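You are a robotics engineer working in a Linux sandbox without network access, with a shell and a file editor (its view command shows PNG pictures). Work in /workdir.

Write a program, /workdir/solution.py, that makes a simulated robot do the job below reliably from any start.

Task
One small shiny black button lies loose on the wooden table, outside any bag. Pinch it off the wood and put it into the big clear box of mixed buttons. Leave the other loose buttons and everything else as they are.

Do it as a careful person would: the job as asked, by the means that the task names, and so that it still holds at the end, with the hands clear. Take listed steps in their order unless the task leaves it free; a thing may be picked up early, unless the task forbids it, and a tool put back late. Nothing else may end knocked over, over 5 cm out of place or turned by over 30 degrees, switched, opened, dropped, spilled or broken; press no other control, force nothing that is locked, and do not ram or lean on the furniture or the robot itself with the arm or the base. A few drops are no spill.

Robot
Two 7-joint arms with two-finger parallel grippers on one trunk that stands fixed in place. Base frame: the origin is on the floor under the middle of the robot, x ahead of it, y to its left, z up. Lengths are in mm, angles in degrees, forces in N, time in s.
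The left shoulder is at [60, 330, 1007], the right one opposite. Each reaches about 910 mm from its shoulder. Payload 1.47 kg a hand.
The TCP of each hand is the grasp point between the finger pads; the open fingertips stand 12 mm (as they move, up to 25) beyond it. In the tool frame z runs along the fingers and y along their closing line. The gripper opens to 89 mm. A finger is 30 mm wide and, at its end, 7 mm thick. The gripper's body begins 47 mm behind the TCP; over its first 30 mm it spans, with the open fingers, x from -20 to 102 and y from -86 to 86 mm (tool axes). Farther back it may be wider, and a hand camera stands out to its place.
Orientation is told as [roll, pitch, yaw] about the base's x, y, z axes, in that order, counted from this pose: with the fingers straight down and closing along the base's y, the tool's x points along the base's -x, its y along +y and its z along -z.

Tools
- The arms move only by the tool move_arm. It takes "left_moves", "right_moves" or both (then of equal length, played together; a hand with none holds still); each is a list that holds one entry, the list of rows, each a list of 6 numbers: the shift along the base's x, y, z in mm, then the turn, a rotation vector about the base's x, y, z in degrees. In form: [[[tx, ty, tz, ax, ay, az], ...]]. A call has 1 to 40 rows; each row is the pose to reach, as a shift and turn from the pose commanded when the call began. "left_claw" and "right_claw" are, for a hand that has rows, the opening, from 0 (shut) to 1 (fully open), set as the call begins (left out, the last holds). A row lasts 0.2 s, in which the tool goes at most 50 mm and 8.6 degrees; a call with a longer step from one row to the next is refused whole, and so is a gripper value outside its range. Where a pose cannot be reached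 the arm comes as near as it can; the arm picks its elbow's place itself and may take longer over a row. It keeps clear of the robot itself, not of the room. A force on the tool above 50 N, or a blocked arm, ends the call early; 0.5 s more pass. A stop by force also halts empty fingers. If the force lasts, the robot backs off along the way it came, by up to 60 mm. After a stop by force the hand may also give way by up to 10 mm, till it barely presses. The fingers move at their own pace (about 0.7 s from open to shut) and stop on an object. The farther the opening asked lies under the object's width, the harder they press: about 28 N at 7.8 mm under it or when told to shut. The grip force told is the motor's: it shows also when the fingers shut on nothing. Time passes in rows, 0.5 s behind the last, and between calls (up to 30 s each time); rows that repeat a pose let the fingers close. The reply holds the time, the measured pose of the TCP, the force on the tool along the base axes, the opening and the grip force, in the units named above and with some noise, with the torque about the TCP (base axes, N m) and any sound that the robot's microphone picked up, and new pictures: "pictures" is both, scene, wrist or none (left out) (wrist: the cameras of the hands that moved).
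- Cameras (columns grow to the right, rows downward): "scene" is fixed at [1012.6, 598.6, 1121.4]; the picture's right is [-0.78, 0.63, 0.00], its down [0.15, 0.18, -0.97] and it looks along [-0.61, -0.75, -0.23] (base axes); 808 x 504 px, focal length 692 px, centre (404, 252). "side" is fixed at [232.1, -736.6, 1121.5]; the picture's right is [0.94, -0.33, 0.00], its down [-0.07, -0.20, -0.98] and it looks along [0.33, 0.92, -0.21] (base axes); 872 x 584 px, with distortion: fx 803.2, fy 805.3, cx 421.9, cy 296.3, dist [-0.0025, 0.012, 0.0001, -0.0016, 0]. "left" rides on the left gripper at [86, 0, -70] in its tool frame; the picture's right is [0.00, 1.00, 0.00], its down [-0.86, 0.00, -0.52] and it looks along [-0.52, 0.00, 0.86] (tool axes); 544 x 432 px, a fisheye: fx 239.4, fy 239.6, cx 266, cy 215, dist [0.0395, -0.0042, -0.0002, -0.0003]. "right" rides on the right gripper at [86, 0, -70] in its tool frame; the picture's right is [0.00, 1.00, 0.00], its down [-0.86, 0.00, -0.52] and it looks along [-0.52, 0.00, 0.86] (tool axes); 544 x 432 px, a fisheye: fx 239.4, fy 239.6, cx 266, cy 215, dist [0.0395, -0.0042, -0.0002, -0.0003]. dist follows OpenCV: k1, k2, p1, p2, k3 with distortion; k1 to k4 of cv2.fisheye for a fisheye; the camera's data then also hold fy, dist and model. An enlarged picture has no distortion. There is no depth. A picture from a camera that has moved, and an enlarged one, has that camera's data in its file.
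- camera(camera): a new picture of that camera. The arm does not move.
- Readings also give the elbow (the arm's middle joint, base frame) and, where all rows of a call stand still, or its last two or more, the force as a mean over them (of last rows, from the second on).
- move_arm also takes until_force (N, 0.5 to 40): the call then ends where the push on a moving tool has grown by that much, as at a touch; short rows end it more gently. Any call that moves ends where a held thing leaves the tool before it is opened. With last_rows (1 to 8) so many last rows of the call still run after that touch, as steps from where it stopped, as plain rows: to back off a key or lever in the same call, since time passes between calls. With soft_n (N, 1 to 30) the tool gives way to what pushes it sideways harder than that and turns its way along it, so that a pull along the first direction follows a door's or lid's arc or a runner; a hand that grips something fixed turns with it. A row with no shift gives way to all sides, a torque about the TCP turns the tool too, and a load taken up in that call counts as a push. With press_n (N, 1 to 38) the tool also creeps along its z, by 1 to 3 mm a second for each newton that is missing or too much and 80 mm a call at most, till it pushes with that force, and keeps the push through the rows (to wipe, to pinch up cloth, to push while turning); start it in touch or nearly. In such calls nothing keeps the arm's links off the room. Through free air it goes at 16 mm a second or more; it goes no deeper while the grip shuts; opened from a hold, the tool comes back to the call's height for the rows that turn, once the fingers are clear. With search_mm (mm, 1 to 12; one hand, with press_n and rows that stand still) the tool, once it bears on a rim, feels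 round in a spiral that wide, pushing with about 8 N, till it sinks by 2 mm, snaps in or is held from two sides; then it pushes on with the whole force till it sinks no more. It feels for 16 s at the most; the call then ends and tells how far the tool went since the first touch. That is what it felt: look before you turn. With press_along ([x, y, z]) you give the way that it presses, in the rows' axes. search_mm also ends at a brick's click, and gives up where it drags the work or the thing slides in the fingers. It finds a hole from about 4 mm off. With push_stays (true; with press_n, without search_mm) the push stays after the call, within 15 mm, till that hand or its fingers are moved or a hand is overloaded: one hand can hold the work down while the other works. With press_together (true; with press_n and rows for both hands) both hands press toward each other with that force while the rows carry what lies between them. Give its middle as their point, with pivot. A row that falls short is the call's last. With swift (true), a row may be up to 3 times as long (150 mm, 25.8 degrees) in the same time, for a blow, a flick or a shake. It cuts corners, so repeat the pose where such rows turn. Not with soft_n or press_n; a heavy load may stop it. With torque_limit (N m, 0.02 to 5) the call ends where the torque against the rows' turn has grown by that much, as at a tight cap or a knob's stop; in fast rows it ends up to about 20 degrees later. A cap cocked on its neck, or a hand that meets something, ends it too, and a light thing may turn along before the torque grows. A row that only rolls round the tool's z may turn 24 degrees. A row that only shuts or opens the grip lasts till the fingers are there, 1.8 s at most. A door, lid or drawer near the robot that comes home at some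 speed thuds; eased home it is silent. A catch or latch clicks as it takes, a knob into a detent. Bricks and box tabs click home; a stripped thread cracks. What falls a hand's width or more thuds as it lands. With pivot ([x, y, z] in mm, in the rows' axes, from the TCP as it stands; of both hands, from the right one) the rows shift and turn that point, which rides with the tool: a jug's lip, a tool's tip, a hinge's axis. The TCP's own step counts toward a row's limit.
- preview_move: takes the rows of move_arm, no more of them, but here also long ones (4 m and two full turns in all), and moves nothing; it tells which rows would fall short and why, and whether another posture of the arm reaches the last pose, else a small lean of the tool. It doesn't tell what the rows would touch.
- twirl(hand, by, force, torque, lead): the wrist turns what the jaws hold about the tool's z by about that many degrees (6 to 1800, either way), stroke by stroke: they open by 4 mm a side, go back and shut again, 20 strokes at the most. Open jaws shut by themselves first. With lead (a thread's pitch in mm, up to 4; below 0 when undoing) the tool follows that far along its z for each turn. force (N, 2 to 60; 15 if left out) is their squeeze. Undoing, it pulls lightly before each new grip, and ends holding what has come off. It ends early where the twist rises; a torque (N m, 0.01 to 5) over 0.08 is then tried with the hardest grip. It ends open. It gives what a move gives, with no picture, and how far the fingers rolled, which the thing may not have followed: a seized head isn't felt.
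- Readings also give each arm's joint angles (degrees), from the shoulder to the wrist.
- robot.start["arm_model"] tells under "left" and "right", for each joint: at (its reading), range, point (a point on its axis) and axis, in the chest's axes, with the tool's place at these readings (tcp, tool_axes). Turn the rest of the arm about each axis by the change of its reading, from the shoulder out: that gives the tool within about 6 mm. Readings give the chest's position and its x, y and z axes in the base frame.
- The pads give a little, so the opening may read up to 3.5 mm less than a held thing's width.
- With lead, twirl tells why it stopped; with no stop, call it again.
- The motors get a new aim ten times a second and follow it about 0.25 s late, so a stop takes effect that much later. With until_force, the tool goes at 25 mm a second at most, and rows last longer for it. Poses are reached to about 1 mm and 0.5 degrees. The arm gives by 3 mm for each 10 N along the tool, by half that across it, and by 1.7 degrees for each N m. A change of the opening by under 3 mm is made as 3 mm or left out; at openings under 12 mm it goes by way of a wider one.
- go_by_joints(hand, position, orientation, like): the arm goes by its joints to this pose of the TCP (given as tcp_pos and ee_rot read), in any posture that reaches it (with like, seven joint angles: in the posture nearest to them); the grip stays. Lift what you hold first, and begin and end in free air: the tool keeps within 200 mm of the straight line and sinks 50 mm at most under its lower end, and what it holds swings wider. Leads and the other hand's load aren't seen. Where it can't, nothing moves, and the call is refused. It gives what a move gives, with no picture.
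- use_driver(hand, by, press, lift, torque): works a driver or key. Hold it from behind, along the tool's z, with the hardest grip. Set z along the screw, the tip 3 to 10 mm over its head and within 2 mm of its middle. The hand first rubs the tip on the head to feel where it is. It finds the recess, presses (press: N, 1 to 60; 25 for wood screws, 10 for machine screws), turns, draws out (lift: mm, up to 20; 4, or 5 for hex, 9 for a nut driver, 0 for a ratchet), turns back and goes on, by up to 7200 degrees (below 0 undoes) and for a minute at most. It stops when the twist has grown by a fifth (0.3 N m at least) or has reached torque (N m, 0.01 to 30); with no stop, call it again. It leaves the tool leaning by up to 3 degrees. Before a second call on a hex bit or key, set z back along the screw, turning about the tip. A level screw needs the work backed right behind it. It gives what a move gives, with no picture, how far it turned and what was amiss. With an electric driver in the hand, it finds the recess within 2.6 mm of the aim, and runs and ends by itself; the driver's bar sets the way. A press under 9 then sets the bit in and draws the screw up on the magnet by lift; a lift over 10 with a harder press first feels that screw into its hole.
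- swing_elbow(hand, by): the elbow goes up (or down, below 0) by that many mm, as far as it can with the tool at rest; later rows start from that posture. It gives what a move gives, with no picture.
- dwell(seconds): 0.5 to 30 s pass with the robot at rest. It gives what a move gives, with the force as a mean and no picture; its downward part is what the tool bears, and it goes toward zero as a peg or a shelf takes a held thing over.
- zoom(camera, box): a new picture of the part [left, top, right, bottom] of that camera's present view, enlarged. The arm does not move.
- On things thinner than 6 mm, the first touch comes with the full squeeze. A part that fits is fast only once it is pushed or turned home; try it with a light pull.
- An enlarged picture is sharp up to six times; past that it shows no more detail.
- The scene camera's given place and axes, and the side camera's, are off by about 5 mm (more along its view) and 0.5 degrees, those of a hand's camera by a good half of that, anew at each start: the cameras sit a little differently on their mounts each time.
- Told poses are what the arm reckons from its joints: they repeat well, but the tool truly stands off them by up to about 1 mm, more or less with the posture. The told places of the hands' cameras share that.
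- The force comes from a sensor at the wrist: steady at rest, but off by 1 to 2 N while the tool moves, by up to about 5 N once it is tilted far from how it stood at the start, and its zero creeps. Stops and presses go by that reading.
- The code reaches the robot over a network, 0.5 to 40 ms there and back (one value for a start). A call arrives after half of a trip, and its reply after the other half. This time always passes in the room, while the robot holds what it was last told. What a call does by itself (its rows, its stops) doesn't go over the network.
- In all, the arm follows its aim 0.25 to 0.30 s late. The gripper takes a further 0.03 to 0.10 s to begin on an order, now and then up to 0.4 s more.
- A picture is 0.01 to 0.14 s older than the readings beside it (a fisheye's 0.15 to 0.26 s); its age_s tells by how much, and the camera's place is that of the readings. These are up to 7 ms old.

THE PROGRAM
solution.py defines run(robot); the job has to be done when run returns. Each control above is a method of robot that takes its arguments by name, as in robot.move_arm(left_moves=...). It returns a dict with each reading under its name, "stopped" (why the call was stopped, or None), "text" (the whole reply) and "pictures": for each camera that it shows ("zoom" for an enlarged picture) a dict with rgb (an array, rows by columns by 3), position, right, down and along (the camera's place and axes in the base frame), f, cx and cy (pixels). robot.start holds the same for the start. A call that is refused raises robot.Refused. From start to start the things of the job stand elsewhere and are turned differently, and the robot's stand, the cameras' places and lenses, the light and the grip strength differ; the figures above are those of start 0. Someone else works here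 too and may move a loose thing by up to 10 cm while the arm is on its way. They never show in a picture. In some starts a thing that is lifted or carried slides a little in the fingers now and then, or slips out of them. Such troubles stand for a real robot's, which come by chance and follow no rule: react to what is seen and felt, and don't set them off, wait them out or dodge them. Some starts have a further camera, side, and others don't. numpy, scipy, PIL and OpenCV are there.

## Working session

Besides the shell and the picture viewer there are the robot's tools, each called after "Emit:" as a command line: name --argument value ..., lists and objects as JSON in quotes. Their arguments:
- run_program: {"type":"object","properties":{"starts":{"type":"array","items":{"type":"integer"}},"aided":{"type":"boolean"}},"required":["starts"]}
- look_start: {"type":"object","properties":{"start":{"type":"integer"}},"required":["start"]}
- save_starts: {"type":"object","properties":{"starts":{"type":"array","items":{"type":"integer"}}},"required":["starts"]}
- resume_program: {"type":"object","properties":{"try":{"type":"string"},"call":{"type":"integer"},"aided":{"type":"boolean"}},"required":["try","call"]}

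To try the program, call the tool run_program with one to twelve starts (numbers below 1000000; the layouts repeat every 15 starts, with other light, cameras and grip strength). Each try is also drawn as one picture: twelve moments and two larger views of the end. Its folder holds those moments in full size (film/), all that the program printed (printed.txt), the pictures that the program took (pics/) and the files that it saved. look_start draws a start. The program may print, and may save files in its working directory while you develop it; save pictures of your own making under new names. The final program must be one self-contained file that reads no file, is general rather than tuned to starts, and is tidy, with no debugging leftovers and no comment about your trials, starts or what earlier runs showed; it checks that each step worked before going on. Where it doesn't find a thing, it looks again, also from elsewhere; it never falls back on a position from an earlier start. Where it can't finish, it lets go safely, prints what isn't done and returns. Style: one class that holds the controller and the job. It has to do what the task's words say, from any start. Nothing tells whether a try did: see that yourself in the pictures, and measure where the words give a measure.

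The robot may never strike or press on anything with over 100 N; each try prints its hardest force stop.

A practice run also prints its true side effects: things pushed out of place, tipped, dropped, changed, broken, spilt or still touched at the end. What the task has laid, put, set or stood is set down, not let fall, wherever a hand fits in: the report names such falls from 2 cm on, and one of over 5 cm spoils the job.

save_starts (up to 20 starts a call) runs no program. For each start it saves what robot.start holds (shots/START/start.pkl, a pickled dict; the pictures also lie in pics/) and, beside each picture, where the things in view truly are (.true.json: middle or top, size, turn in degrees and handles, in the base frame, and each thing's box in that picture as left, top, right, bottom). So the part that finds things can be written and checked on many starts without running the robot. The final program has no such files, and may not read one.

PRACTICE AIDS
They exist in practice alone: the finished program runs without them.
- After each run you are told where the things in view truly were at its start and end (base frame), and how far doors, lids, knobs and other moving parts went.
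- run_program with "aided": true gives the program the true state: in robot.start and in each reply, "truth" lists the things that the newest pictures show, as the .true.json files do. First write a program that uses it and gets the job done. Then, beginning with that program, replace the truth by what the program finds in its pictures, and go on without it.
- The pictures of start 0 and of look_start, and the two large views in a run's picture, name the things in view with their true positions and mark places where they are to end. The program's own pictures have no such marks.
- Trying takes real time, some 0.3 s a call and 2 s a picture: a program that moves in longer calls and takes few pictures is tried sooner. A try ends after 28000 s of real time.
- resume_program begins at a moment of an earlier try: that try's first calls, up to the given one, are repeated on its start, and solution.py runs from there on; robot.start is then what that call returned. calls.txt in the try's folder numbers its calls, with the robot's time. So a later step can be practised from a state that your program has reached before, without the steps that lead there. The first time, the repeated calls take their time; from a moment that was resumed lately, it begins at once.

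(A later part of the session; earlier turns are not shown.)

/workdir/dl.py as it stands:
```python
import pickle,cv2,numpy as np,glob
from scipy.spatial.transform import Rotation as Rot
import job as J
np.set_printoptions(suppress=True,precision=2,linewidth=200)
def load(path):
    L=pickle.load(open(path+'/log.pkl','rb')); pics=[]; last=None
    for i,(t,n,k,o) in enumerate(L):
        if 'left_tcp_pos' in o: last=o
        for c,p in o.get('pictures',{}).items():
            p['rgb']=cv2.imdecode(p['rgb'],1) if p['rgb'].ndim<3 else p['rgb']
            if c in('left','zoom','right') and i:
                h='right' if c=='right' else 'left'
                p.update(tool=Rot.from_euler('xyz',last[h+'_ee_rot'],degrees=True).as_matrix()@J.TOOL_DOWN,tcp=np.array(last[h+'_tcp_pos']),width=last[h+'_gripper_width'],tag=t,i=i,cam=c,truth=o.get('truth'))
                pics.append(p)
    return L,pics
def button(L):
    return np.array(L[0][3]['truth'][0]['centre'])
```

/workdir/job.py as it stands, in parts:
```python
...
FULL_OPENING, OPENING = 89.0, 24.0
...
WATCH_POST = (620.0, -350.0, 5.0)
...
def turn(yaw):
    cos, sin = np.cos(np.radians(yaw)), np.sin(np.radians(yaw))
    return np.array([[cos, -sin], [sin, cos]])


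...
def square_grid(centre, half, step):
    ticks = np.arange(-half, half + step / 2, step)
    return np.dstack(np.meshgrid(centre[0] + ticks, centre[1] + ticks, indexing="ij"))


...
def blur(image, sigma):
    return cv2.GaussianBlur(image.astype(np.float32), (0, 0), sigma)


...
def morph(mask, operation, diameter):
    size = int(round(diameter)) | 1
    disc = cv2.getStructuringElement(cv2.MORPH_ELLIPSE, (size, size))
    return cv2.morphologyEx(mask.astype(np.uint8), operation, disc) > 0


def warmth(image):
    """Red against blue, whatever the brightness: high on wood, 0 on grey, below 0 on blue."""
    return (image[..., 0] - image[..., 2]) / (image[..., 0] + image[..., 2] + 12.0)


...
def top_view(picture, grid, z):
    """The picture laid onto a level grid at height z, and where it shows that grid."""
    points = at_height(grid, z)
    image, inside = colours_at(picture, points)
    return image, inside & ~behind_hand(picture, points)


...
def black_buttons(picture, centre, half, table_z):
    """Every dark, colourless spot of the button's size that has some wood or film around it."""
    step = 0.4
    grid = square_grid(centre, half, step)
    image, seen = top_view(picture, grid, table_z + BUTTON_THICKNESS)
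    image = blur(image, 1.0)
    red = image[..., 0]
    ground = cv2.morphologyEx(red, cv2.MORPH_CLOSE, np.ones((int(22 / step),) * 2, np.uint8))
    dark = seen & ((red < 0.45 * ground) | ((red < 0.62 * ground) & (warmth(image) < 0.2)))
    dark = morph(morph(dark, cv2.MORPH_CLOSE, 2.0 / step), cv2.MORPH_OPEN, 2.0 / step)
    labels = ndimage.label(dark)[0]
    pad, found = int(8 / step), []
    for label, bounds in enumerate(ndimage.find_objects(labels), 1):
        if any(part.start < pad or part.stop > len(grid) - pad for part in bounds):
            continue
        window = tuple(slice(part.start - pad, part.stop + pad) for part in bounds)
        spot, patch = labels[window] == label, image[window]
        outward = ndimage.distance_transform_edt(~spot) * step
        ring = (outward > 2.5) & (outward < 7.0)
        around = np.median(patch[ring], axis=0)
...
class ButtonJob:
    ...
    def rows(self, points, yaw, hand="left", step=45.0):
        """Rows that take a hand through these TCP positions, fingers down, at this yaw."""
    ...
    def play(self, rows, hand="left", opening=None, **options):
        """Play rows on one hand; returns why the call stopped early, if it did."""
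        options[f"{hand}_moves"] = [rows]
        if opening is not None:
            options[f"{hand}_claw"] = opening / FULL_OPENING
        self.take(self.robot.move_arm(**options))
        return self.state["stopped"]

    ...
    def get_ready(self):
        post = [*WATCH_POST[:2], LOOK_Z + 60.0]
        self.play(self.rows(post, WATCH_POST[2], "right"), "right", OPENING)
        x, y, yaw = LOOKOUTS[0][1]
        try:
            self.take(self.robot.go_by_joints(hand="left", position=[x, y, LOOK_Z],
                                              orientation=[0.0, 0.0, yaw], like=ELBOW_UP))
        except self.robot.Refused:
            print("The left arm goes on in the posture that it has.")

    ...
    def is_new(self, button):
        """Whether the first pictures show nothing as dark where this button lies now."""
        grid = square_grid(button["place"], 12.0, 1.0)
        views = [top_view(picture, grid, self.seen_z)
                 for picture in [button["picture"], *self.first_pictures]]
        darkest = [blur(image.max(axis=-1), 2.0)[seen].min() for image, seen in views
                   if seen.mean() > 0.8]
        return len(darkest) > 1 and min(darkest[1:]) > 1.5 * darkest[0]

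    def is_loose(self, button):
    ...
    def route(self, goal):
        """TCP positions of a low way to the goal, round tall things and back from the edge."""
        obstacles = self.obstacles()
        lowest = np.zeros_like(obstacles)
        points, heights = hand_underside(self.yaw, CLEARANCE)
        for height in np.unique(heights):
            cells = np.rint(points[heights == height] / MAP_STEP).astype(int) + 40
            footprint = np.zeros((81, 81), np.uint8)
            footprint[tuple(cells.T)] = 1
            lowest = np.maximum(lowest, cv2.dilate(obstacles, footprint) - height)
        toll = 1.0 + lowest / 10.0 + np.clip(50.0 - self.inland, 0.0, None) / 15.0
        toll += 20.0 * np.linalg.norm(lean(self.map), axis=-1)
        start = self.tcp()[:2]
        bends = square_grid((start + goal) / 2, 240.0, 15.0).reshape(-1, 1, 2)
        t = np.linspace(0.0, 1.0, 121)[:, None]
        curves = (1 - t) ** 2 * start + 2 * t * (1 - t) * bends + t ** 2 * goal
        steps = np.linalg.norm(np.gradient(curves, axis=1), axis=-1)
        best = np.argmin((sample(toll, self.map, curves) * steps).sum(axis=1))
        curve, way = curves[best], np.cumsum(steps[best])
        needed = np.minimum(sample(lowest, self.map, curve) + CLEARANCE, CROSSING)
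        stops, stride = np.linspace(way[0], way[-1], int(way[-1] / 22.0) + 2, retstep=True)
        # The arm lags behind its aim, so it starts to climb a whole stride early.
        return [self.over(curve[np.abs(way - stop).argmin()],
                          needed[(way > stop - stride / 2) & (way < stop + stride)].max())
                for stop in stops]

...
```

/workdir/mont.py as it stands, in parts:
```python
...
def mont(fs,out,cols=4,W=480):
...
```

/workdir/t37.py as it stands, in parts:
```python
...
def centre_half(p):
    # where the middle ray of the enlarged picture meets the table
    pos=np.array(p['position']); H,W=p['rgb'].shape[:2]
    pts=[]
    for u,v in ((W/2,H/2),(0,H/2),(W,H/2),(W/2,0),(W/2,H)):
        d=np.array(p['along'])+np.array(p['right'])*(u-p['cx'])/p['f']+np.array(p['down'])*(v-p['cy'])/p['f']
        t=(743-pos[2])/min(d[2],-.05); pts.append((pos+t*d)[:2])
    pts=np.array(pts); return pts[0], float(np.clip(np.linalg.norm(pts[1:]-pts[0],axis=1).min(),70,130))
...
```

View /workdir/v/m.png

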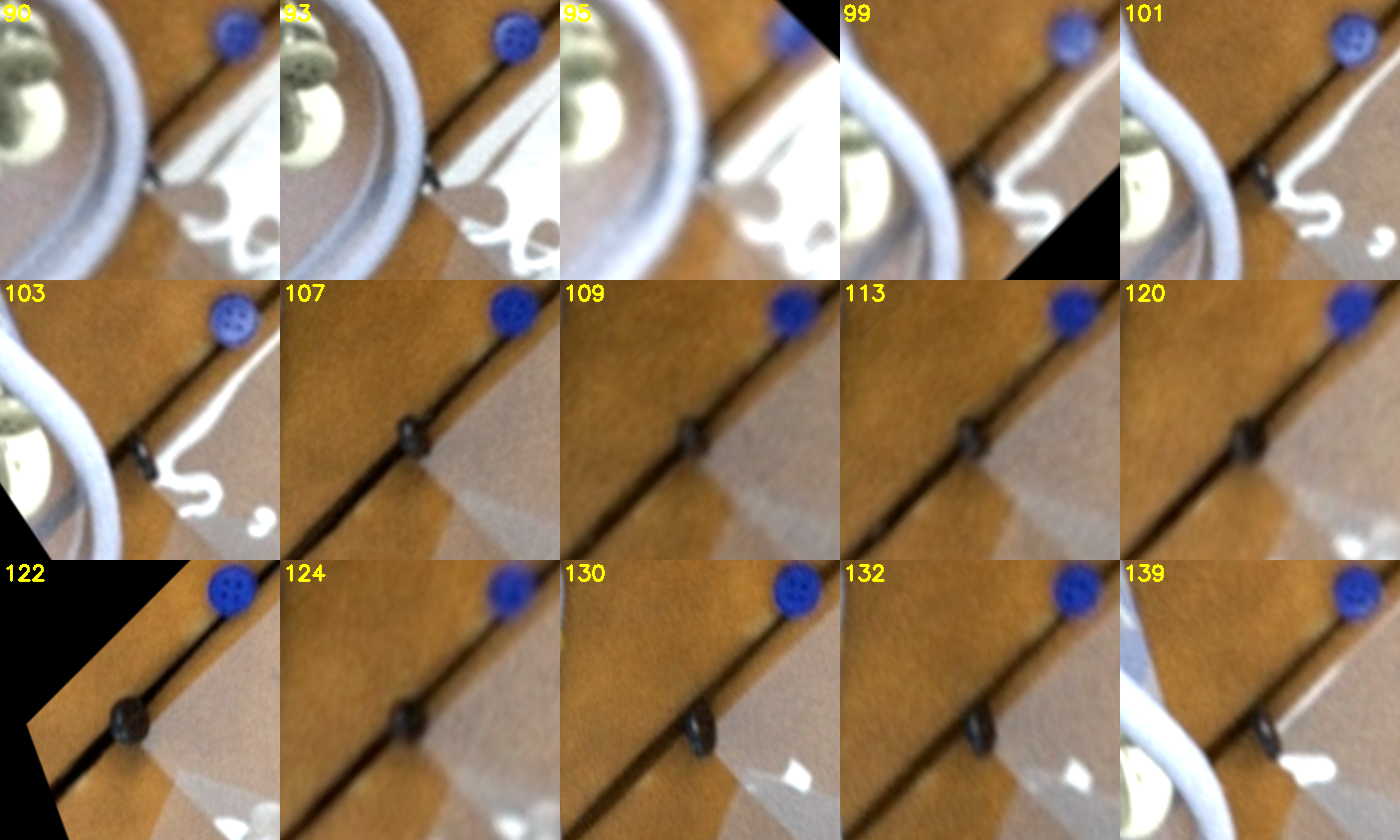

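```bash
cd /workdir; cat > t54.py <<'E'
from dl import *; from mont import mont
L,P=load('runs/039_start35'); b=np.array([722,156,744.]); rows=[[],[],[]]
for p in P:
    if p['i'] in (101,107,122,130,139,113):
        g=J.square_grid(b[:2],35,.4); im,seen=J.top_view(p,g,b[2]); im=J.blur(im,1.0); red=im[...,0]
        ground=cv2.morphologyEx(red,cv2.MORPH_CLOSE,np.ones((55,55),np.uint8))
        dark=seen&((red<.45*ground)|((red<.62*ground)&(J.warmth(im)<.2)))
        rows[0].append(np.clip(im*1.3,0,255).astype(np.uint8)[...,::-1].copy())
        rows[1].append(cv2.applyColorMap(np.clip(J.warmth(im)*400+40,0,255).astype(np.uint8),cv2.COLORMAP_TURBO))
        rows[2].append(np.dstack([dark*255,(dark&(J.warmth(im)<.3))*255,(dark&(J.warmth(im)<.2))*255]).astype(np.uint8))
mont(sum(rows,[]),'v/m.png',6,230)
E
python3 t54.py
```

```text
(no output)
```

View /workdir/v/m.png

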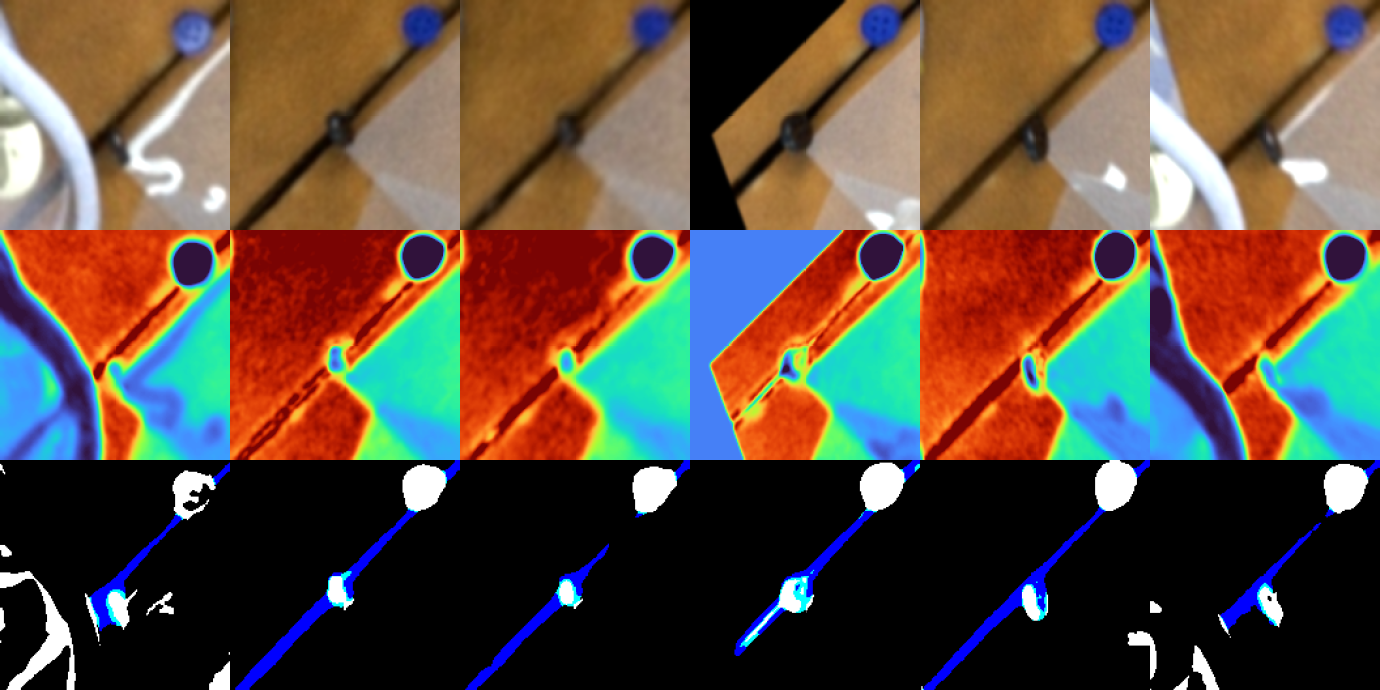

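```bash
cd /workdir; python3 - <<'E'
s=open('job.py').read()
def rep(a,b):
    global s
    assert s.count(a)==1,a
    s=s.replace(a,b)
rep('''    labels = ndimage.label(dark)[0]
''','''    # The seams between the boards are dark too, but brown.
    colourless = morph(dark & (warmth(image) < 0.3), cv2.MORPH_OPEN, 2.0 / step)
    labels = ndimage.label(dark & morph(colourless, cv2.MORPH_DILATE, 6.0 / step))[0]
''')
rep('''        """Whether the first pictures show nothing as dark where this button lies now."""''','''        """Whether the first pictures show nothing as black where this button lies now."""''')
rep('''        darkest = [blur(image.max(axis=-1), 2.0)[seen].min() for image, seen in views
                   if seen.mean() > 0.8]
        return len(darkest) > 1 and min(darkest[1:]) > 1.5 * darkest[0]
''','''        tones = [blur(image.max(axis=-1) + 2.0 * np.ptp(image, axis=-1), 1.5)[seen].min()
                 for image, seen in views if seen.mean() > 0.8]
        return len(tones) > 1 and min(tones[1:]) > 1.5 * tones[0]
''')
open('job.py','w').write(s)
E
cat > t52.py <<'E'
from dl import *
import job as N, job_v7 as O, sys, pickle
from t37 import centre_half
from multiprocessing import Pool
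def tone(pic, place):
    im,seen=N.top_view(pic,N.square_grid(place,12,1.0),741.)
    return N.blur(im.max(axis=-1)+2*np.ptp(im,axis=-1),1.5)[seen].min() if seen.mean()>.8 else np.nan
def one(r):
    try: L,P=load(r)
    except Exception: return []
    out=[]
    box=[t for t in L[0][3]['truth'] if t['name']=='button box']
    S=[p for p in P if p['cam']=='left' and 'survey' in p['tag']][:2]
    if not box or len(S)<2: return []
    box=np.array(box[0]['centre'][:2]); b0=button(L)
    for p in P:
        if p['cam']!='zoom' or 'buttons_on_table' not in p['tag']: continue
        if r.endswith('034_start53') and p['i']>400: continue
        b=[t for t in (p['truth'] or []) if t['name']=='small button' and t['size'][0]==12]
        b=b[0] if b else None
        c,h=centre_half(p)
        for v,M in (('old',O),('new',N)):
          for x in M.black_buttons(p,c,h,740.):
            o=(np.abs((x['place']-box)@J.turn(-44))-J.BOX_SIZE/2).max()
            if o<-10: continue
            true=bool(b and np.linalg.norm(x['place']-b['centre'][:2])<14 and b['centre'][2]<760)
            out.append(dict(v=v,r=r[5:],i=p['i'],true=true,moved=np.linalg.norm(x['place']-b0[:2]),free=x['free'],wood=x['on_wood'],out=o,loc=(x['place']-box)@J.turn(-44),
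               now=tone(p,x['place']),then=[tone(s,x['place']) for s in S],place=x['place'],edge=x['on_edge'],tilt=b and b['tilt']))
    return out
if __name__=='__main__':
    cv2.setNumThreads(1)
    R=sum(Pool(2).map(one,sorted(glob.glob('runs/02[0-9]*')+glob.glob('runs/03[0-49]*')+glob.glob('runs/01[3-9]*')+glob.glob('runs/04*'))),[])
    pickle.dump(R,open('cmp.pkl','wb')); print(len(R))
E
cat > t55.py <<'E'
import pickle,numpy as np,warnings; warnings.simplefilter('ignore')
np.set_printoptions(suppress=True,precision=0)
R=pickle.load(open('/workdir/cmp.pkl','rb'))
for x in R: x['q']=np.nanmin(x['then'])/x['now']
def show(X):
    for x in X: print('  ',x['r'],x['i'],'q',round(x['q'],1),'free',round(x['free'],2),x['wood'],x['loc'],x['edge'],x['tilt'])
K={}
for v in ('old','new'):
    T=[x for x in R if x['true'] and x['v']==v]; F=[x for x in R if not x['true'] and x['v']==v]
    K[v]={(x['r'],x['i']):x for x in T}
    print(v,'true',len(T),'false',len(F),'on wood',sum(x['wood'] for x in F),'free',sum(x['free']>.7 for x in F), 'edge wrong',sum(x['edge']!=(x['tilt']%180>45 and x['tilt']%180<135) for x in T))
print('false'); show(sorted(F,key=lambda x:-x['free'])[:20])
print('lost'); show([x for k,x in K['old'].items() if k not in K['new']])
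print('gained'); show([x for k,x in K['new'].items() if k not in K['old']])
print('lowest q'); show(sorted([x for x in T if x['moved']>25],key=lambda x:x['q'])[:6])
print('shift',np.sort([np.linalg.norm(K['new'][k]['place']-x['place']) for k,x in K['old'].items() if k in K['new']])[-5:]*10)
E
time python3 t52.py; python3 t55.py
```

```text
682
old true 326 false 9 on wood 0 free 0 edge wrong 2
new true 336 false 11 on wood 0 free 0 edge wrong 5
false
   034_start58 78 q 0.9 free 0.7 False [-321. -113.] False 61
   034_start58 47 q 1.0 free 0.69 False [-321. -113.] False 0
   028_start47 102 q 0.9 free 0.58 False [159. -36.] False 0
   013_start27 41 q 0.8 free 0.57 False [-34. -86.] False 124
   028_start47 100 q 0.8 free 0.57 False [160. -36.] False 0
   015_start36 12 q 1.0 free 0.46 False [-11. 168.] True 0
   034_start56 82 q 4.5 free 0.43 False [-369.  -61.] True 0
   027_start35 135 q 1.1 free 0.39 False [-447.   58.] True 0
   034_start53 400 q 3.8 free 0.38 False [-277.  -58.] True 180
   028_start51 106 q 0.9 free 0.36 False [124. 115.] True 88
   013_start11 17 q 2.9 free 0.36 False [-382.  -56.] True 0
lost
gained
   027_start35 319 q 5.2 free 1.0 True [-203.   -7.] True 90
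   027_start35 320 q 5.8 free 1.0 True [-203.   -8.] True 90
   027_start35 322 q 4.4 free 1.0 True [-203.   -7.] True 90
   027_start35 367 q 5.5 free 1.0 True [-203.   -9.] True 90
   027_start35 368 q 5.0 free 1.0 True [-203.   -9.] True 90
   039_start35 107 q 2.7 free 0.85 False [-103.  114.] True 90
   039_start35 120 q 2.3 free 0.89 False [-100.  114.] False 90
   039_start35 124 q 2.9 free 0.87 False [-101.  114.] False 90
   039_start35 130 q 2.2 free 0.82 False [-101.  118.] True 90
   039_start35 132 q 2.3 free 0.83 False [-101.  118.] False 90
lowest q
   039_start35 130 q 2.2 free 0.82 False [-101.  118.] True 90
   039_start35 120 q 2.3 free 0.89 False [-100.  114.] False 90
   039_start35 132 q 2.3 free 0.83 False [-101.  118.] False 90
   015_start4 201 q 2.6 free 0.99 False [-163.  127.] False 0
   015_start4 695 q 2.6 free 1.0 False [-163.  127.] False 0
   015_start4 497 q 2.6 free 1.0 False [-163.  127.] False 0
shift [0. 0. 0. 0. 0.]
real	1m59.030s
user	3m17.329s
sys	0m28.336s
```

```bash
cd /workdir; python3 - <<'E'
s=open('job.py').read()
def rep(a,b):
    global s
    assert s.count(a)==1,a
    s=s.replace(a,b)
rep('''        stops, stride = np.linspace(way[0], way[-1], int(way[-1] / 22.0) + 2, retstep=True)
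''','''        count = min(int(way[-1] / 22.0) + 2, 30)
        stops, stride = np.linspace(way[0], way[-1], count, retstep=True)
''')
rep('''        self.play(self.rows(post, WATCH_POST[2], "right"), "right", OPENING)
''','''        if self.play(self.rows(post, WATCH_POST[2], "right"), "right", OPENING):
            raise RuntimeError("the right hand was stopped on its way aside")
''')
open('job.py','w').write(s)
import ast,re
t=ast.parse(s)
names=[n.id for x in t.body if isinstance(x,ast.Assign) for tt in x.targets for n in ast.walk(tt) if isinstance(n,ast.Name)]+[x.name for x in ast.walk(t) if isinstance(x,ast.FunctionDef)]
print('unused',[n for n in names if len(re.findall(r'\b'+n+r'\b',s))<2])
E
awk 'length>100' job.py; grep -n "truth\|open(" job.py; cp job.py job_v8.py; cp job.py solution.py
```

```text
unused ['__init__']
```

Emit:
run_program --starts '[100,101,102,103,104,105,106,107,108,109,110,111]'

```text
start 100: the program ran to its end; ended at 133 s after 82 calls; force stops 0; side effects: none; picture: runs/040_start100/film.png
truly, at the start (base frame, mm): small button middle [428.0, 274.0, 741.0], turned 79.0 degrees; button box middle [722.0, 0.0, 779.0], turned -44.0 degrees; baseball cap middle [577.0, 387.0, 768.0]; zip bag middle [581.0, 195.0, 740.0]; zip bag middle [752.0, 280.0, 741.0]; large button middle [652.0, 158.0, 742.0], turned -28.0 degrees; large button middle [625.0, 142.0, 742.0], turned 12.0 degrees; small button middle [692.0, 179.0, 741.0], turned 79.0 degrees; zip bag middle [752.0, 262.0, 740.0]; zip bag middle [720.0, 204.0, 741.0]; zip bag middle [783.0, 306.0, 742.0]; large button middle [608.0, 114.0, 742.0], turned 52.0 degrees; bag of a few white buttons middle [802.0, 356.0, 743.0], turned -45.0 degrees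; zip bag middle [776.0, 195.0, 743.0]; bag of cord locks middle [837.0, 274.0, 746.0], turned -45.0 degrees; bag of small white buttons middle [848.0, 231.0, 753.0], turned -45.0 degrees
truly, at the end (base frame, mm): small button middle [712.0, 57.0, 791.0], turned 17.0 degrees; button box middle [722.0, 0.0, 779.0], turned -44.0 degrees; zip bag middle [581.0, 195.0, 740.0]; large button middle [608.0, 114.0, 742.0], turned 52.0 degrees; large button middle [625.0, 142.0, 742.0], turned 12.0 degrees; large button middle [652.0, 158.0, 742.0], turned -28.0 degrees; small button middle [692.0, 179.0, 741.0], turned 79.0 degrees; baseball cap middle [577.0, 387.0, 768.0]; zip bag middle [720.0, 204.0, 741.0]; zip bag middle [776.0, 195.0, 743.0]; large button middle [778.0, 110.0, 742.0], turned 110.0 degrees; zip bag middle [752.0, 262.0, 740.0]; zip bag middle [752.0, 280.0, 741.0]; bag of large cream buttons middle [822.0, 154.0, 753.0], turned -45.0 degrees; zip bag middle [783.0, 306.0, 742.0]; bag of blue buttons middle [839.0, 188.0, 746.0], turned -45.0 degrees
Done: the black button is in the box.

start 101: the program ran to its end; ended at 203 s after 194 calls; force stops 0; side effects: none; picture: runs/040_start101/film.png
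truly, at the start (base frame, mm): button box middle [722.0, -70.0, 779.0], turned -44.0 degrees; baseball cap middle [577.0, 317.0, 768.0]; zip bag middle [581.0, 124.0, 740.0]; large button middle [625.0, 71.0, 742.0], turned 12.0 degrees; large button middle [608.0, 44.0, 742.0], turned 52.0 degrees; large button middle [652.0, 87.0, 742.0], turned -28.0 degrees; small button middle [692.0, 109.0, 741.0], turned 79.0 degrees
truly, at the end (base frame, mm): small button middle [1067.0, 496.0, 741.0], turned -103.0 degrees; button box middle [722.0, -70.0, 779.0], turned -44.0 degrees; large button middle [608.0, 44.0, 742.0], turned 52.0 degrees; large button middle [625.0, 71.0, 742.0], turned 12.0 degrees; zip bag middle [581.0, 124.0, 740.0]; large button middle [652.0, 87.0, 742.0], turned -28.0 degrees; small button middle [692.0, 109.0, 741.0], turned 79.0 degrees; zip bag middle [720.0, 133.0, 741.0]; large button middle [778.0, 40.0, 742.0], turned 110.0 degrees; baseball cap middle [577.0, 317.0, 768.0]; zip bag middle [776.0, 124.0, 743.0]; bag of large cream buttons middle [822.0, 84.0, 753.0], turned -45.0 degrees; zip bag middle [752.0, 191.0, 740.0]; zip bag middle [752.0, 209.0, 741.0]
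Not done: the black button is not in the box, since it was heard to fall and was not found again.

start 102: the program ran to its end; ended at 137 s after 88 calls; force stops 0; side effects: none; picture: runs/040_start102/film.png
truly, at the start (base frame, mm): small button middle [538.0, 53.0, 741.0], turned -79.0 degrees; button box middle [722.0, -70.0, 779.0], turned -44.0 degrees; large button middle [608.0, 44.0, 742.0], turned 52.0 degrees; baseball cap middle [577.0, 317.0, 768.0]
truly, at the end (base frame, mm): small button middle [670.0, -19.0, 781.0], turned -113.0 degrees; button box middle [722.0, -70.0, 779.0], turned -44.0 degrees; zip bag middle [581.0, 124.0, 740.0]; baseball cap middle [577.0, 317.0, 768.0]; large button middle [625.0, 71.0, 742.0], turned 12.0 degrees; large button middle [608.0, 44.0, 742.0], turned 52.0 degrees; large button middle [652.0, 87.0, 742.0], turned -28.0 degrees; small button middle [692.0, 109.0, 741.0], turned 79.0 degrees; zip bag middle [720.0, 133.0, 741.0]; zip bag middle [752.0, 191.0, 740.0]; zip bag middle [752.0, 209.0, 741.0]; zip bag middle [776.0, 124.0, 743.0]; zip bag middle [783.0, 235.0, 742.0]; large button middle [778.0, 40.0, 742.0], turned 110.0 degrees; bag of large cream buttons middle [822.0, 84.0, 753.0], turned -45.0 degrees; bag of a few white buttons middle [802.0, 285.0, 743.0], turned -45.0 degrees
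Done: the black button is in the box.

start 103: the program ran to its end; ended at 139 s after 82 calls; force stops 0; side effects: none; picture: runs/040_start103/film.png
truly, at the start (base frame, mm): small button middle [401.0, 169.0, 741.0], turned -130.0 degrees; button box middle [687.0, -106.0, 779.0], turned -44.0 degrees; baseball cap middle [542.0, 281.0, 768.0]; zip bag middle [546.0, 89.0, 740.0]; large button middle [573.0, 8.0, 742.0], turned 52.0 degrees; large button middle [590.0, 36.0, 742.0], turned 12.0 degrees; large button middle [616.0, 51.0, 742.0], turned -28.0 degrees; small button middle [656.0, 73.0, 741.0], turned 79.0 degrees; zip bag middle [685.0, 98.0, 741.0]; zip bag middle [717.0, 173.0, 741.0]; zip bag middle [716.0, 156.0, 740.0]
truly, at the end (base frame, mm): small button middle [687.0, -79.0, 799.0], turned 87.0 degrees; button box middle [687.0, -106.0, 779.0], turned -44.0 degrees; baseball cap middle [542.0, 281.0, 768.0]; zip bag middle [546.0, 89.0, 740.0]; large button middle [590.0, 36.0, 742.0], turned 12.0 degrees; large button middle [616.0, 51.0, 742.0], turned -28.0 degrees; large button middle [573.0, 8.0, 742.0], turned 52.0 degrees; small button middle [656.0, 73.0, 741.0], turned 79.0 degrees; zip bag middle [685.0, 98.0, 741.0]; zip bag middle [717.0, 173.0, 741.0]; zip bag middle [716.0, 156.0, 740.0]; zip bag middle [741.0, 88.0, 743.0]; zip bag middle [748.0, 200.0, 742.0]; bag of a few white buttons middle [767.0, 249.0, 743.0], turned -45.0 degrees; large button middle [743.0, 4.0, 742.0], turned 110.0 degrees; bag of large cream buttons middle [787.0, 48.0, 753.0], turned -45.0 degrees
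Done: the black button is in the box.

start 104: the program ran to its end; ended at 120 s after 81 calls; force stops 0; side effects: none; picture: runs/040_start104/film.png
truly, at the start (base frame, mm): small button middle [421.0, 186.0, 741.0], turned -65.0 degrees; button box middle [722.0, -70.0, 779.0], turned -44.0 degrees; large button middle [608.0, 44.0, 742.0], turned 52.0 degrees; large button middle [625.0, 71.0, 742.0], turned 12.0 degrees; baseball cap middle [577.0, 317.0, 768.0]; zip bag middle [581.0, 124.0, 740.0]; large button middle [652.0, 87.0, 742.0], turned -28.0 degrees; small button middle [692.0, 109.0, 741.0], turned 79.0 degrees
truly, at the end (base frame, mm): small button middle [722.0, -63.0, 793.0], turned -123.0 degrees; button box middle [722.0, -70.0, 779.0], turned -44.0 degrees; zip bag middle [581.0, 124.0, 740.0]; baseball cap middle [577.0, 317.0, 768.0]; large button middle [625.0, 71.0, 742.0], turned 12.0 degrees; large button middle [608.0, 44.0, 742.0], turned 52.0 degrees; large button middle [652.0, 87.0, 742.0], turned -28.0 degrees; small button middle [692.0, 109.0, 741.0], turned 79.0 degrees; zip bag middle [720.0, 133.0, 741.0]; zip bag middle [752.0, 191.0, 740.0]; zip bag middle [752.0, 209.0, 741.0]; zip bag middle [776.0, 124.0, 743.0]; zip bag middle [783.0, 235.0, 742.0]; large button middle [778.0, 40.0, 742.0], turned 110.0 degrees; bag of large cream buttons middle [822.0, 84.0, 753.0], turned -45.0 degrees; bag of a few white buttons middle [802.0, 285.0, 743.0], turned -45.0 degrees
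Done: the black button is in the box.

start 105: the program ran to its end; ended at 119 s after 81 calls; force stops 0; side effects: none; picture: runs/040_start105/film.png
truly, at the start (base frame, mm): small button middle [443.0, 164.0, 741.0], turned 13.0 degrees; button box middle [652.0, -70.0, 779.0], turned -44.0 degrees; baseball cap middle [507.0, 317.0, 768.0]; zip bag middle [511.0, 124.0, 740.0]; large button middle [554.0, 71.0, 742.0], turned 12.0 degrees; large button middle [581.0, 87.0, 742.0], turned -28.0 degrees; large button middle [538.0, 44.0, 742.0], turned 52.0 degrees; small button middle [621.0, 109.0, 741.0], turned 79.0 degrees; zip bag middle [649.0, 133.0, 741.0]; zip bag middle [681.0, 209.0, 741.0]; zip bag middle [681.0, 191.0, 740.0]
truly, at the end (base frame, mm): small button middle [626.0, -31.0, 792.0], turned 5.0 degrees; button box middle [652.0, -70.0, 779.0], turned -44.0 degrees; zip bag middle [511.0, 124.0, 740.0]; large button middle [581.0, 87.0, 742.0], turned -28.0 degrees; large button middle [554.0, 71.0, 742.0], turned 12.0 degrees; baseball cap middle [507.0, 317.0, 768.0]; small button middle [621.0, 109.0, 741.0], turned 79.0 degrees; large button middle [538.0, 44.0, 742.0], turned 52.0 degrees; zip bag middle [649.0, 133.0, 741.0]; zip bag middle [681.0, 191.0, 740.0]; zip bag middle [681.0, 209.0, 741.0]; zip bag middle [705.0, 124.0, 743.0]; zip bag middle [713.0, 235.0, 742.0]; large button middle [708.0, 40.0, 742.0], turned 110.0 degrees; bag of large cream buttons middle [751.0, 84.0, 753.0], turned -45.0 degrees; bag of blue buttons middle [769.0, 117.0, 746.0], turned -45.0 degrees
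Done: the black button is in the box.

start 106: the program ran to its end; ended at 143 s after 87 calls; force stops 0; side effects: button black does not stay where it was left; picture: runs/040_start106/film.png
truly, at the start (base frame, mm): small button middle [395.0, 206.0, 741.0], turned 1.0 degrees; button box middle [652.0, -70.0, 779.0], turned -44.0 degrees; baseball cap middle [507.0, 317.0, 768.0]; large button middle [538.0, 44.0, 742.0], turned 52.0 degrees; zip bag middle [511.0, 124.0, 740.0]; large button middle [554.0, 71.0, 742.0], turned 12.0 degrees
truly, at the end (base frame, mm): small button middle [631.0, -31.0, 766.0], turned -32.0 degrees; button box middle [652.0, -70.0, 779.0], turned -44.0 degrees; zip bag middle [511.0, 124.0, 740.0]; large button middle [581.0, 87.0, 742.0], turned -28.0 degrees; large button middle [554.0, 71.0, 742.0], turned 12.0 degrees; baseball cap middle [507.0, 317.0, 768.0]; small button middle [621.0, 109.0, 741.0], turned 79.0 degrees; large button middle [538.0, 44.0, 742.0], turned 52.0 degrees; zip bag middle [649.0, 133.0, 741.0]; zip bag middle [681.0, 191.0, 740.0]; zip bag middle [681.0, 209.0, 741.0]; zip bag middle [705.0, 124.0, 743.0]; zip bag middle [713.0, 235.0, 742.0]; large button middle [708.0, 40.0, 742.0], turned 110.0 degrees; bag of large cream buttons middle [751.0, 84.0, 753.0], turned -45.0 degrees; bag of blue buttons middle [769.0, 117.0, 746.0], turned -45.0 degrees
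Done: the black button is in the box.

start 107: the program ran to its end; ended at 120 s after 76 calls; force stops 0; side effects: none; picture: runs/040_start107/film.png
truly, at the start (base frame, mm): small button middle [536.0, 95.0, 741.0], turned 137.0 degrees; button box middle [722.0, -70.0, 779.0], turned -44.0 degrees; baseball cap middle [577.0, 317.0, 768.0]; zip bag middle [581.0, 124.0, 740.0]; large button middle [625.0, 71.0, 742.0], turned 12.0 degrees; large button middle [608.0, 44.0, 742.0], turned 52.0 degrees; large button middle [652.0, 87.0, 742.0], turned -28.0 degrees; small button middle [692.0, 109.0, 741.0], turned 79.0 degrees; zip bag middle [720.0, 133.0, 741.0]; zip bag middle [752.0, 209.0, 741.0]
truly, at the end (base frame, mm): small button middle [683.0, -30.0, 783.0], turned 0.0 degrees; button box middle [722.0, -70.0, 779.0], turned -44.0 degrees; zip bag middle [581.0, 124.0, 740.0]; baseball cap middle [577.0, 317.0, 768.0]; large button middle [625.0, 71.0, 742.0], turned 12.0 degrees; large button middle [608.0, 44.0, 742.0], turned 52.0 degrees; large button middle [652.0, 87.0, 742.0], turned -28.0 degrees; small button middle [692.0, 109.0, 741.0], turned 79.0 degrees; zip bag middle [720.0, 133.0, 741.0]; zip bag middle [752.0, 191.0, 740.0]; zip bag middle [752.0, 209.0, 741.0]; zip bag middle [776.0, 124.0, 743.0]; zip bag middle [783.0, 235.0, 742.0]; large button middle [778.0, 40.0, 742.0], turned 110.0 degrees; bag of large cream buttons middle [822.0, 84.0, 753.0], turned -45.0 degrees; bag of a few white buttons middle [802.0, 285.0, 743.0], turned -45.0 degrees
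Done: the black button is in the box.

start 108: the program ran to its end; ended at 142 s after 85 calls; force stops 0; side effects: none; picture: runs/040_start108/film.png
truly, at the start (base frame, mm): small button middle [439.0, 176.0, 741.0], turned 110.0 degrees; button box middle [687.0, -35.0, 779.0], turned -44.0 degrees; baseball cap middle [542.0, 352.0, 768.0]; zip bag middle [546.0, 160.0, 740.0]; large button middle [590.0, 107.0, 742.0], turned 12.0 degrees; large button middle [573.0, 79.0, 742.0], turned 52.0 degrees; large button middle [616.0, 122.0, 742.0], turned -28.0 degrees; small button middle [656.0, 144.0, 741.0], turned 79.0 degrees; zip bag middle [685.0, 169.0, 741.0]; zip bag middle [716.0, 244.0, 741.0]; zip bag middle [716.0, 227.0, 740.0]; zip bag middle [741.0, 159.0, 743.0]; zip bag middle [748.0, 271.0, 742.0]; large button middle [743.0, 75.0, 742.0], turned 110.0 degrees; bag of a few white buttons middle [767.0, 320.0, 743.0], turned -45.0 degrees; bag of large cream buttons middle [787.0, 119.0, 753.0], turned -45.0 degrees
truly, at the end (base frame, mm): small button middle [664.0, -44.0, 801.0], turned 121.0 degrees; button box middle [687.0, -35.0, 779.0], turned -44.0 degrees; zip bag middle [546.0, 160.0, 740.0]; large button middle [590.0, 107.0, 742.0], turned 12.0 degrees; large button middle [573.0, 79.0, 742.0], turned 52.0 degrees; large button middle [616.0, 122.0, 742.0], turned -28.0 degrees; small button middle [656.0, 144.0, 741.0], turned 79.0 degrees; baseball cap middle [542.0, 352.0, 768.0]; zip bag middle [685.0, 169.0, 741.0]; zip bag middle [716.0, 227.0, 740.0]; zip bag middle [716.0, 244.0, 741.0]; zip bag middle [741.0, 159.0, 743.0]; large button middle [743.0, 75.0, 742.0], turned 110.0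 degrees; bag of large cream buttons middle [787.0, 119.0, 753.0], turned -45.0 degrees; zip bag middle [748.0, 271.0, 742.0]; bag of blue buttons middle [804.0, 152.0, 746.0], turned -45.0 degrees
Done: the black button is in the box.

start 109: the program ran to its end; ended at 491 s after 519 calls; force stops 0; side effects: work bag was pushed out of place; picture: runs/040_start109/film.png
truly, at the start (base frame, mm): small button middle [474.0, 209.0, 741.0], turned -42.0 degrees; button box middle [722.0, -70.0, 779.0], turned -44.0 degrees; baseball cap middle [577.0, 317.0, 768.0]; zip bag middle [581.0, 124.0, 740.0]
truly, at the end (base frame, mm): small button middle [864.0, 14.0, 757.0], turned 137.0 degrees; button box middle [722.0, -70.0, 779.0], turned -44.0 degrees; bag of small yellow buttons middle [879.0, 33.0, 749.0]; bag of small yellow buttons middle [894.0, -30.0, 749.0], turned -49.0 degrees; bag of blue buttons middle [877.0, 69.0, 748.0], turned -45.0 degrees; bag of large cream buttons middle [822.0, 84.0, 753.0], turned -45.0 degrees; large button middle [778.0, 40.0, 742.0], turned 110.0 degrees; small button middle [956.0, -15.0, 741.0], turned 17.0 degrees; small button middle [937.0, 74.0, 741.0], turned 48.0 degrees; bag of metal clips middle [970.0, 24.0, 746.0], turned -45.0 degrees; bag of blue buttons middle [839.0, 117.0, 746.0], turned -45.0 degrees; small button middle [947.0, 97.0, 741.0], turned -14.0 degrees; new zip bag middle [941.0, -114.0, 749.0]; new zip bag middle [923.0, -122.0, 747.0]; new zip bag middle [943.0, -113.0, 747.0]; lilac tub middle [938.0, -130.0, 766.0], turned -18.0 degrees
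Not done: the black button is not in the box, since the button would not stay in the fingers.

start 110: the program ran to its end; ended at 178 s after 126 calls; force stops 0; side effects: none; picture: runs/040_start110/film.png
truly, at the start (base frame, mm): small button middle [415.0, 275.0, 741.0], turned 134.0 degrees; button box middle [722.0, 0.0, 779.0], turned -44.0 degrees; baseball cap middle [577.0, 387.0, 768.0]; large button middle [608.0, 114.0, 742.0], turned 52.0 degrees; zip bag middle [581.0, 195.0, 740.0]; large button middle [625.0, 142.0, 742.0], turned 12.0 degrees; large button middle [652.0, 158.0, 742.0], turned -28.0 degrees
truly, at the end (base frame, mm): small button middle [734.0, 25.0, 797.0], turned 107.0 degrees; button box middle [722.0, 0.0, 779.0], turned -44.0 degrees; zip bag middle [581.0, 195.0, 740.0]; large button middle [608.0, 114.0, 742.0], turned 52.0 degrees; large button middle [625.0, 142.0, 742.0], turned 12.0 degrees; large button middle [652.0, 158.0, 742.0], turned -28.0 degrees; small button middle [692.0, 179.0, 741.0], turned 79.0 degrees; baseball cap middle [577.0, 387.0, 768.0]; zip bag middle [720.0, 204.0, 741.0]; zip bag middle [776.0, 195.0, 743.0]; large button middle [778.0, 110.0, 742.0], turned 110.0 degrees; zip bag middle [752.0, 262.0, 740.0]; zip bag middle [752.0, 280.0, 741.0]; bag of large cream buttons middle [822.0, 154.0, 753.0], turned -45.0 degrees; zip bag middle [783.0, 306.0, 742.0]; bag of blue buttons middle [839.0, 188.0, 746.0], turned -45.0 degrees
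Done: the black button is in the box.

start 111: the program ran to its end; ended at 105 s after 81 calls; force stops 0; side effects: none; picture: runs/040_start111/film.png
truly, at the start (base frame, mm): small button middle [641.0, 251.0, 741.0], turned 159.0 degrees; button box middle [687.0, -35.0, 779.0], turned -44.0 degrees; baseball cap middle [542.0, 352.0, 768.0]; zip bag middle [546.0, 160.0, 740.0]; large button middle [590.0, 107.0, 742.0], turned 12.0 degrees; large button middle [573.0, 79.0, 742.0], turned 52.0 degrees; large button middle [616.0, 122.0, 742.0], turned -28.0 degrees; small button middle [656.0, 144.0, 741.0], turned 79.0 degrees; zip bag middle [685.0, 169.0, 741.0]
truly, at the end (base frame, mm): small button middle [702.0, -13.0, 799.0], turned -116.0 degrees; button box middle [687.0, -35.0, 779.0], turned -44.0 degrees; zip bag middle [546.0, 160.0, 740.0]; large button middle [590.0, 107.0, 742.0], turned 12.0 degrees; large button middle [573.0, 79.0, 742.0], turned 52.0 degrees; large button middle [616.0, 122.0, 742.0], turned -28.0 degrees; small button middle [656.0, 144.0, 741.0], turned 79.0 degrees; baseball cap middle [542.0, 352.0, 768.0]; zip bag middle [685.0, 169.0, 741.0]; zip bag middle [716.0, 227.0, 740.0]; zip bag middle [716.0, 244.0, 741.0]; zip bag middle [741.0, 159.0, 743.0]; large button middle [743.0, 75.0, 742.0], turned 110.0 degrees; bag of large cream buttons middle [787.0, 119.0, 753.0], turned -45.0 degrees; zip bag middle [748.0, 271.0, 742.0]; bag of blue buttons middle [804.0, 152.0, 746.0], turned -45.0 degrees
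Done: the black button is in the box.
```

```bash
cd /workdir; for s in 101 106 109; do echo == $s; sed -n 40,125p runs/040_start$s/calls.txt | grep -v "zoom\|camera" | sed 's/ s / /; s/move_arm/M/; s/dwell/D/' | tr '\n' ';'; echo; done; ls runs/040_start101/pics | head -3
```

```text
== 101
40 68.2 D;42 70.1 M;43 71.1 D;45 72.4 D;48 74.2 M;49 75.2 D;52 76.4 M;53 82.5 M;54 83.6 D;57 84.6 M;58 86.3 M;59 87.3 D;62 88.2 M;63 89.7 M;64 90.7 D;66 93.3 M;67 95.8 M;68 98.1 M;69 99.2 M;70 100.2 D;74 101.4 M;75 102.5 D;78 104.4 M;79 110.5 M;80 111.5 D;83 113.3 M;84 115.0 M;85 116.1 D;88 116.9 M;89 118.6 M;90 119.6 D;92 124.3 M;93 125.3 D;95 127.3 M;96 129.5 M;97 131.8 M;98 132.7 M;99 134.8 M;100 135.8 D;102 151.3 D;104 166.9 D;106 168.4 M;107 169.4 D;117 171.2 M;118 172.2 D;
== 106
40 70.5 D;42 71.8 M;43 72.8 D;45 74.1 D;48 76.7 M;49 77.7 D;52 79.0 M;53 85.5 M;54 86.6 D;57 87.7 M;58 89.6 M;59 90.6 D;62 91.5 M;63 93.1 M;64 94.2 D;66 99.3 M;67 100.4 D;69 102.5 M;70 104.3 M;71 106.7 M;72 107.5 M;73 110.1 M;74 111.2 D;76 126.8 D;78 142.3 D;
== 109
40 69.6 M;41 70.6 D;43 72.6 M;44 73.6 D;46 74.8 D;49 76.5 M;50 77.5 D;53 79.0 M;54 84.9 M;55 85.9 D;58 86.9 M;59 88.7 M;60 89.7 D;63 90.6 M;64 92.1 M;65 93.1 D;67 96.6 M;68 99.2 M;69 101.6 M;70 102.3 M;71 103.3 D;74 104.6 M;75 105.6 D;78 107.0 M;79 113.1 M;80 114.1 D;83 115.7 M;84 118.1 M;85 119.2 M;86 120.2 D;93 122.1 M;94 123.1 D;97 124.5 M;98 125.5 D;101 127.5 M;102 133.6 M;103 134.6 D;106 135.6 M;107 137.4 M;108 138.4 D;111 139.3 M;112 141.6 M;113 142.6 D;115 146.5 M;116 147.5 D;118 149.5 M;119 152.5 M;120 154.8 M;121 155.6 M;122 158.4 M;123 159.4 D;125 174.9 D;
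000_left.json
000_left.png
000_right.json
```

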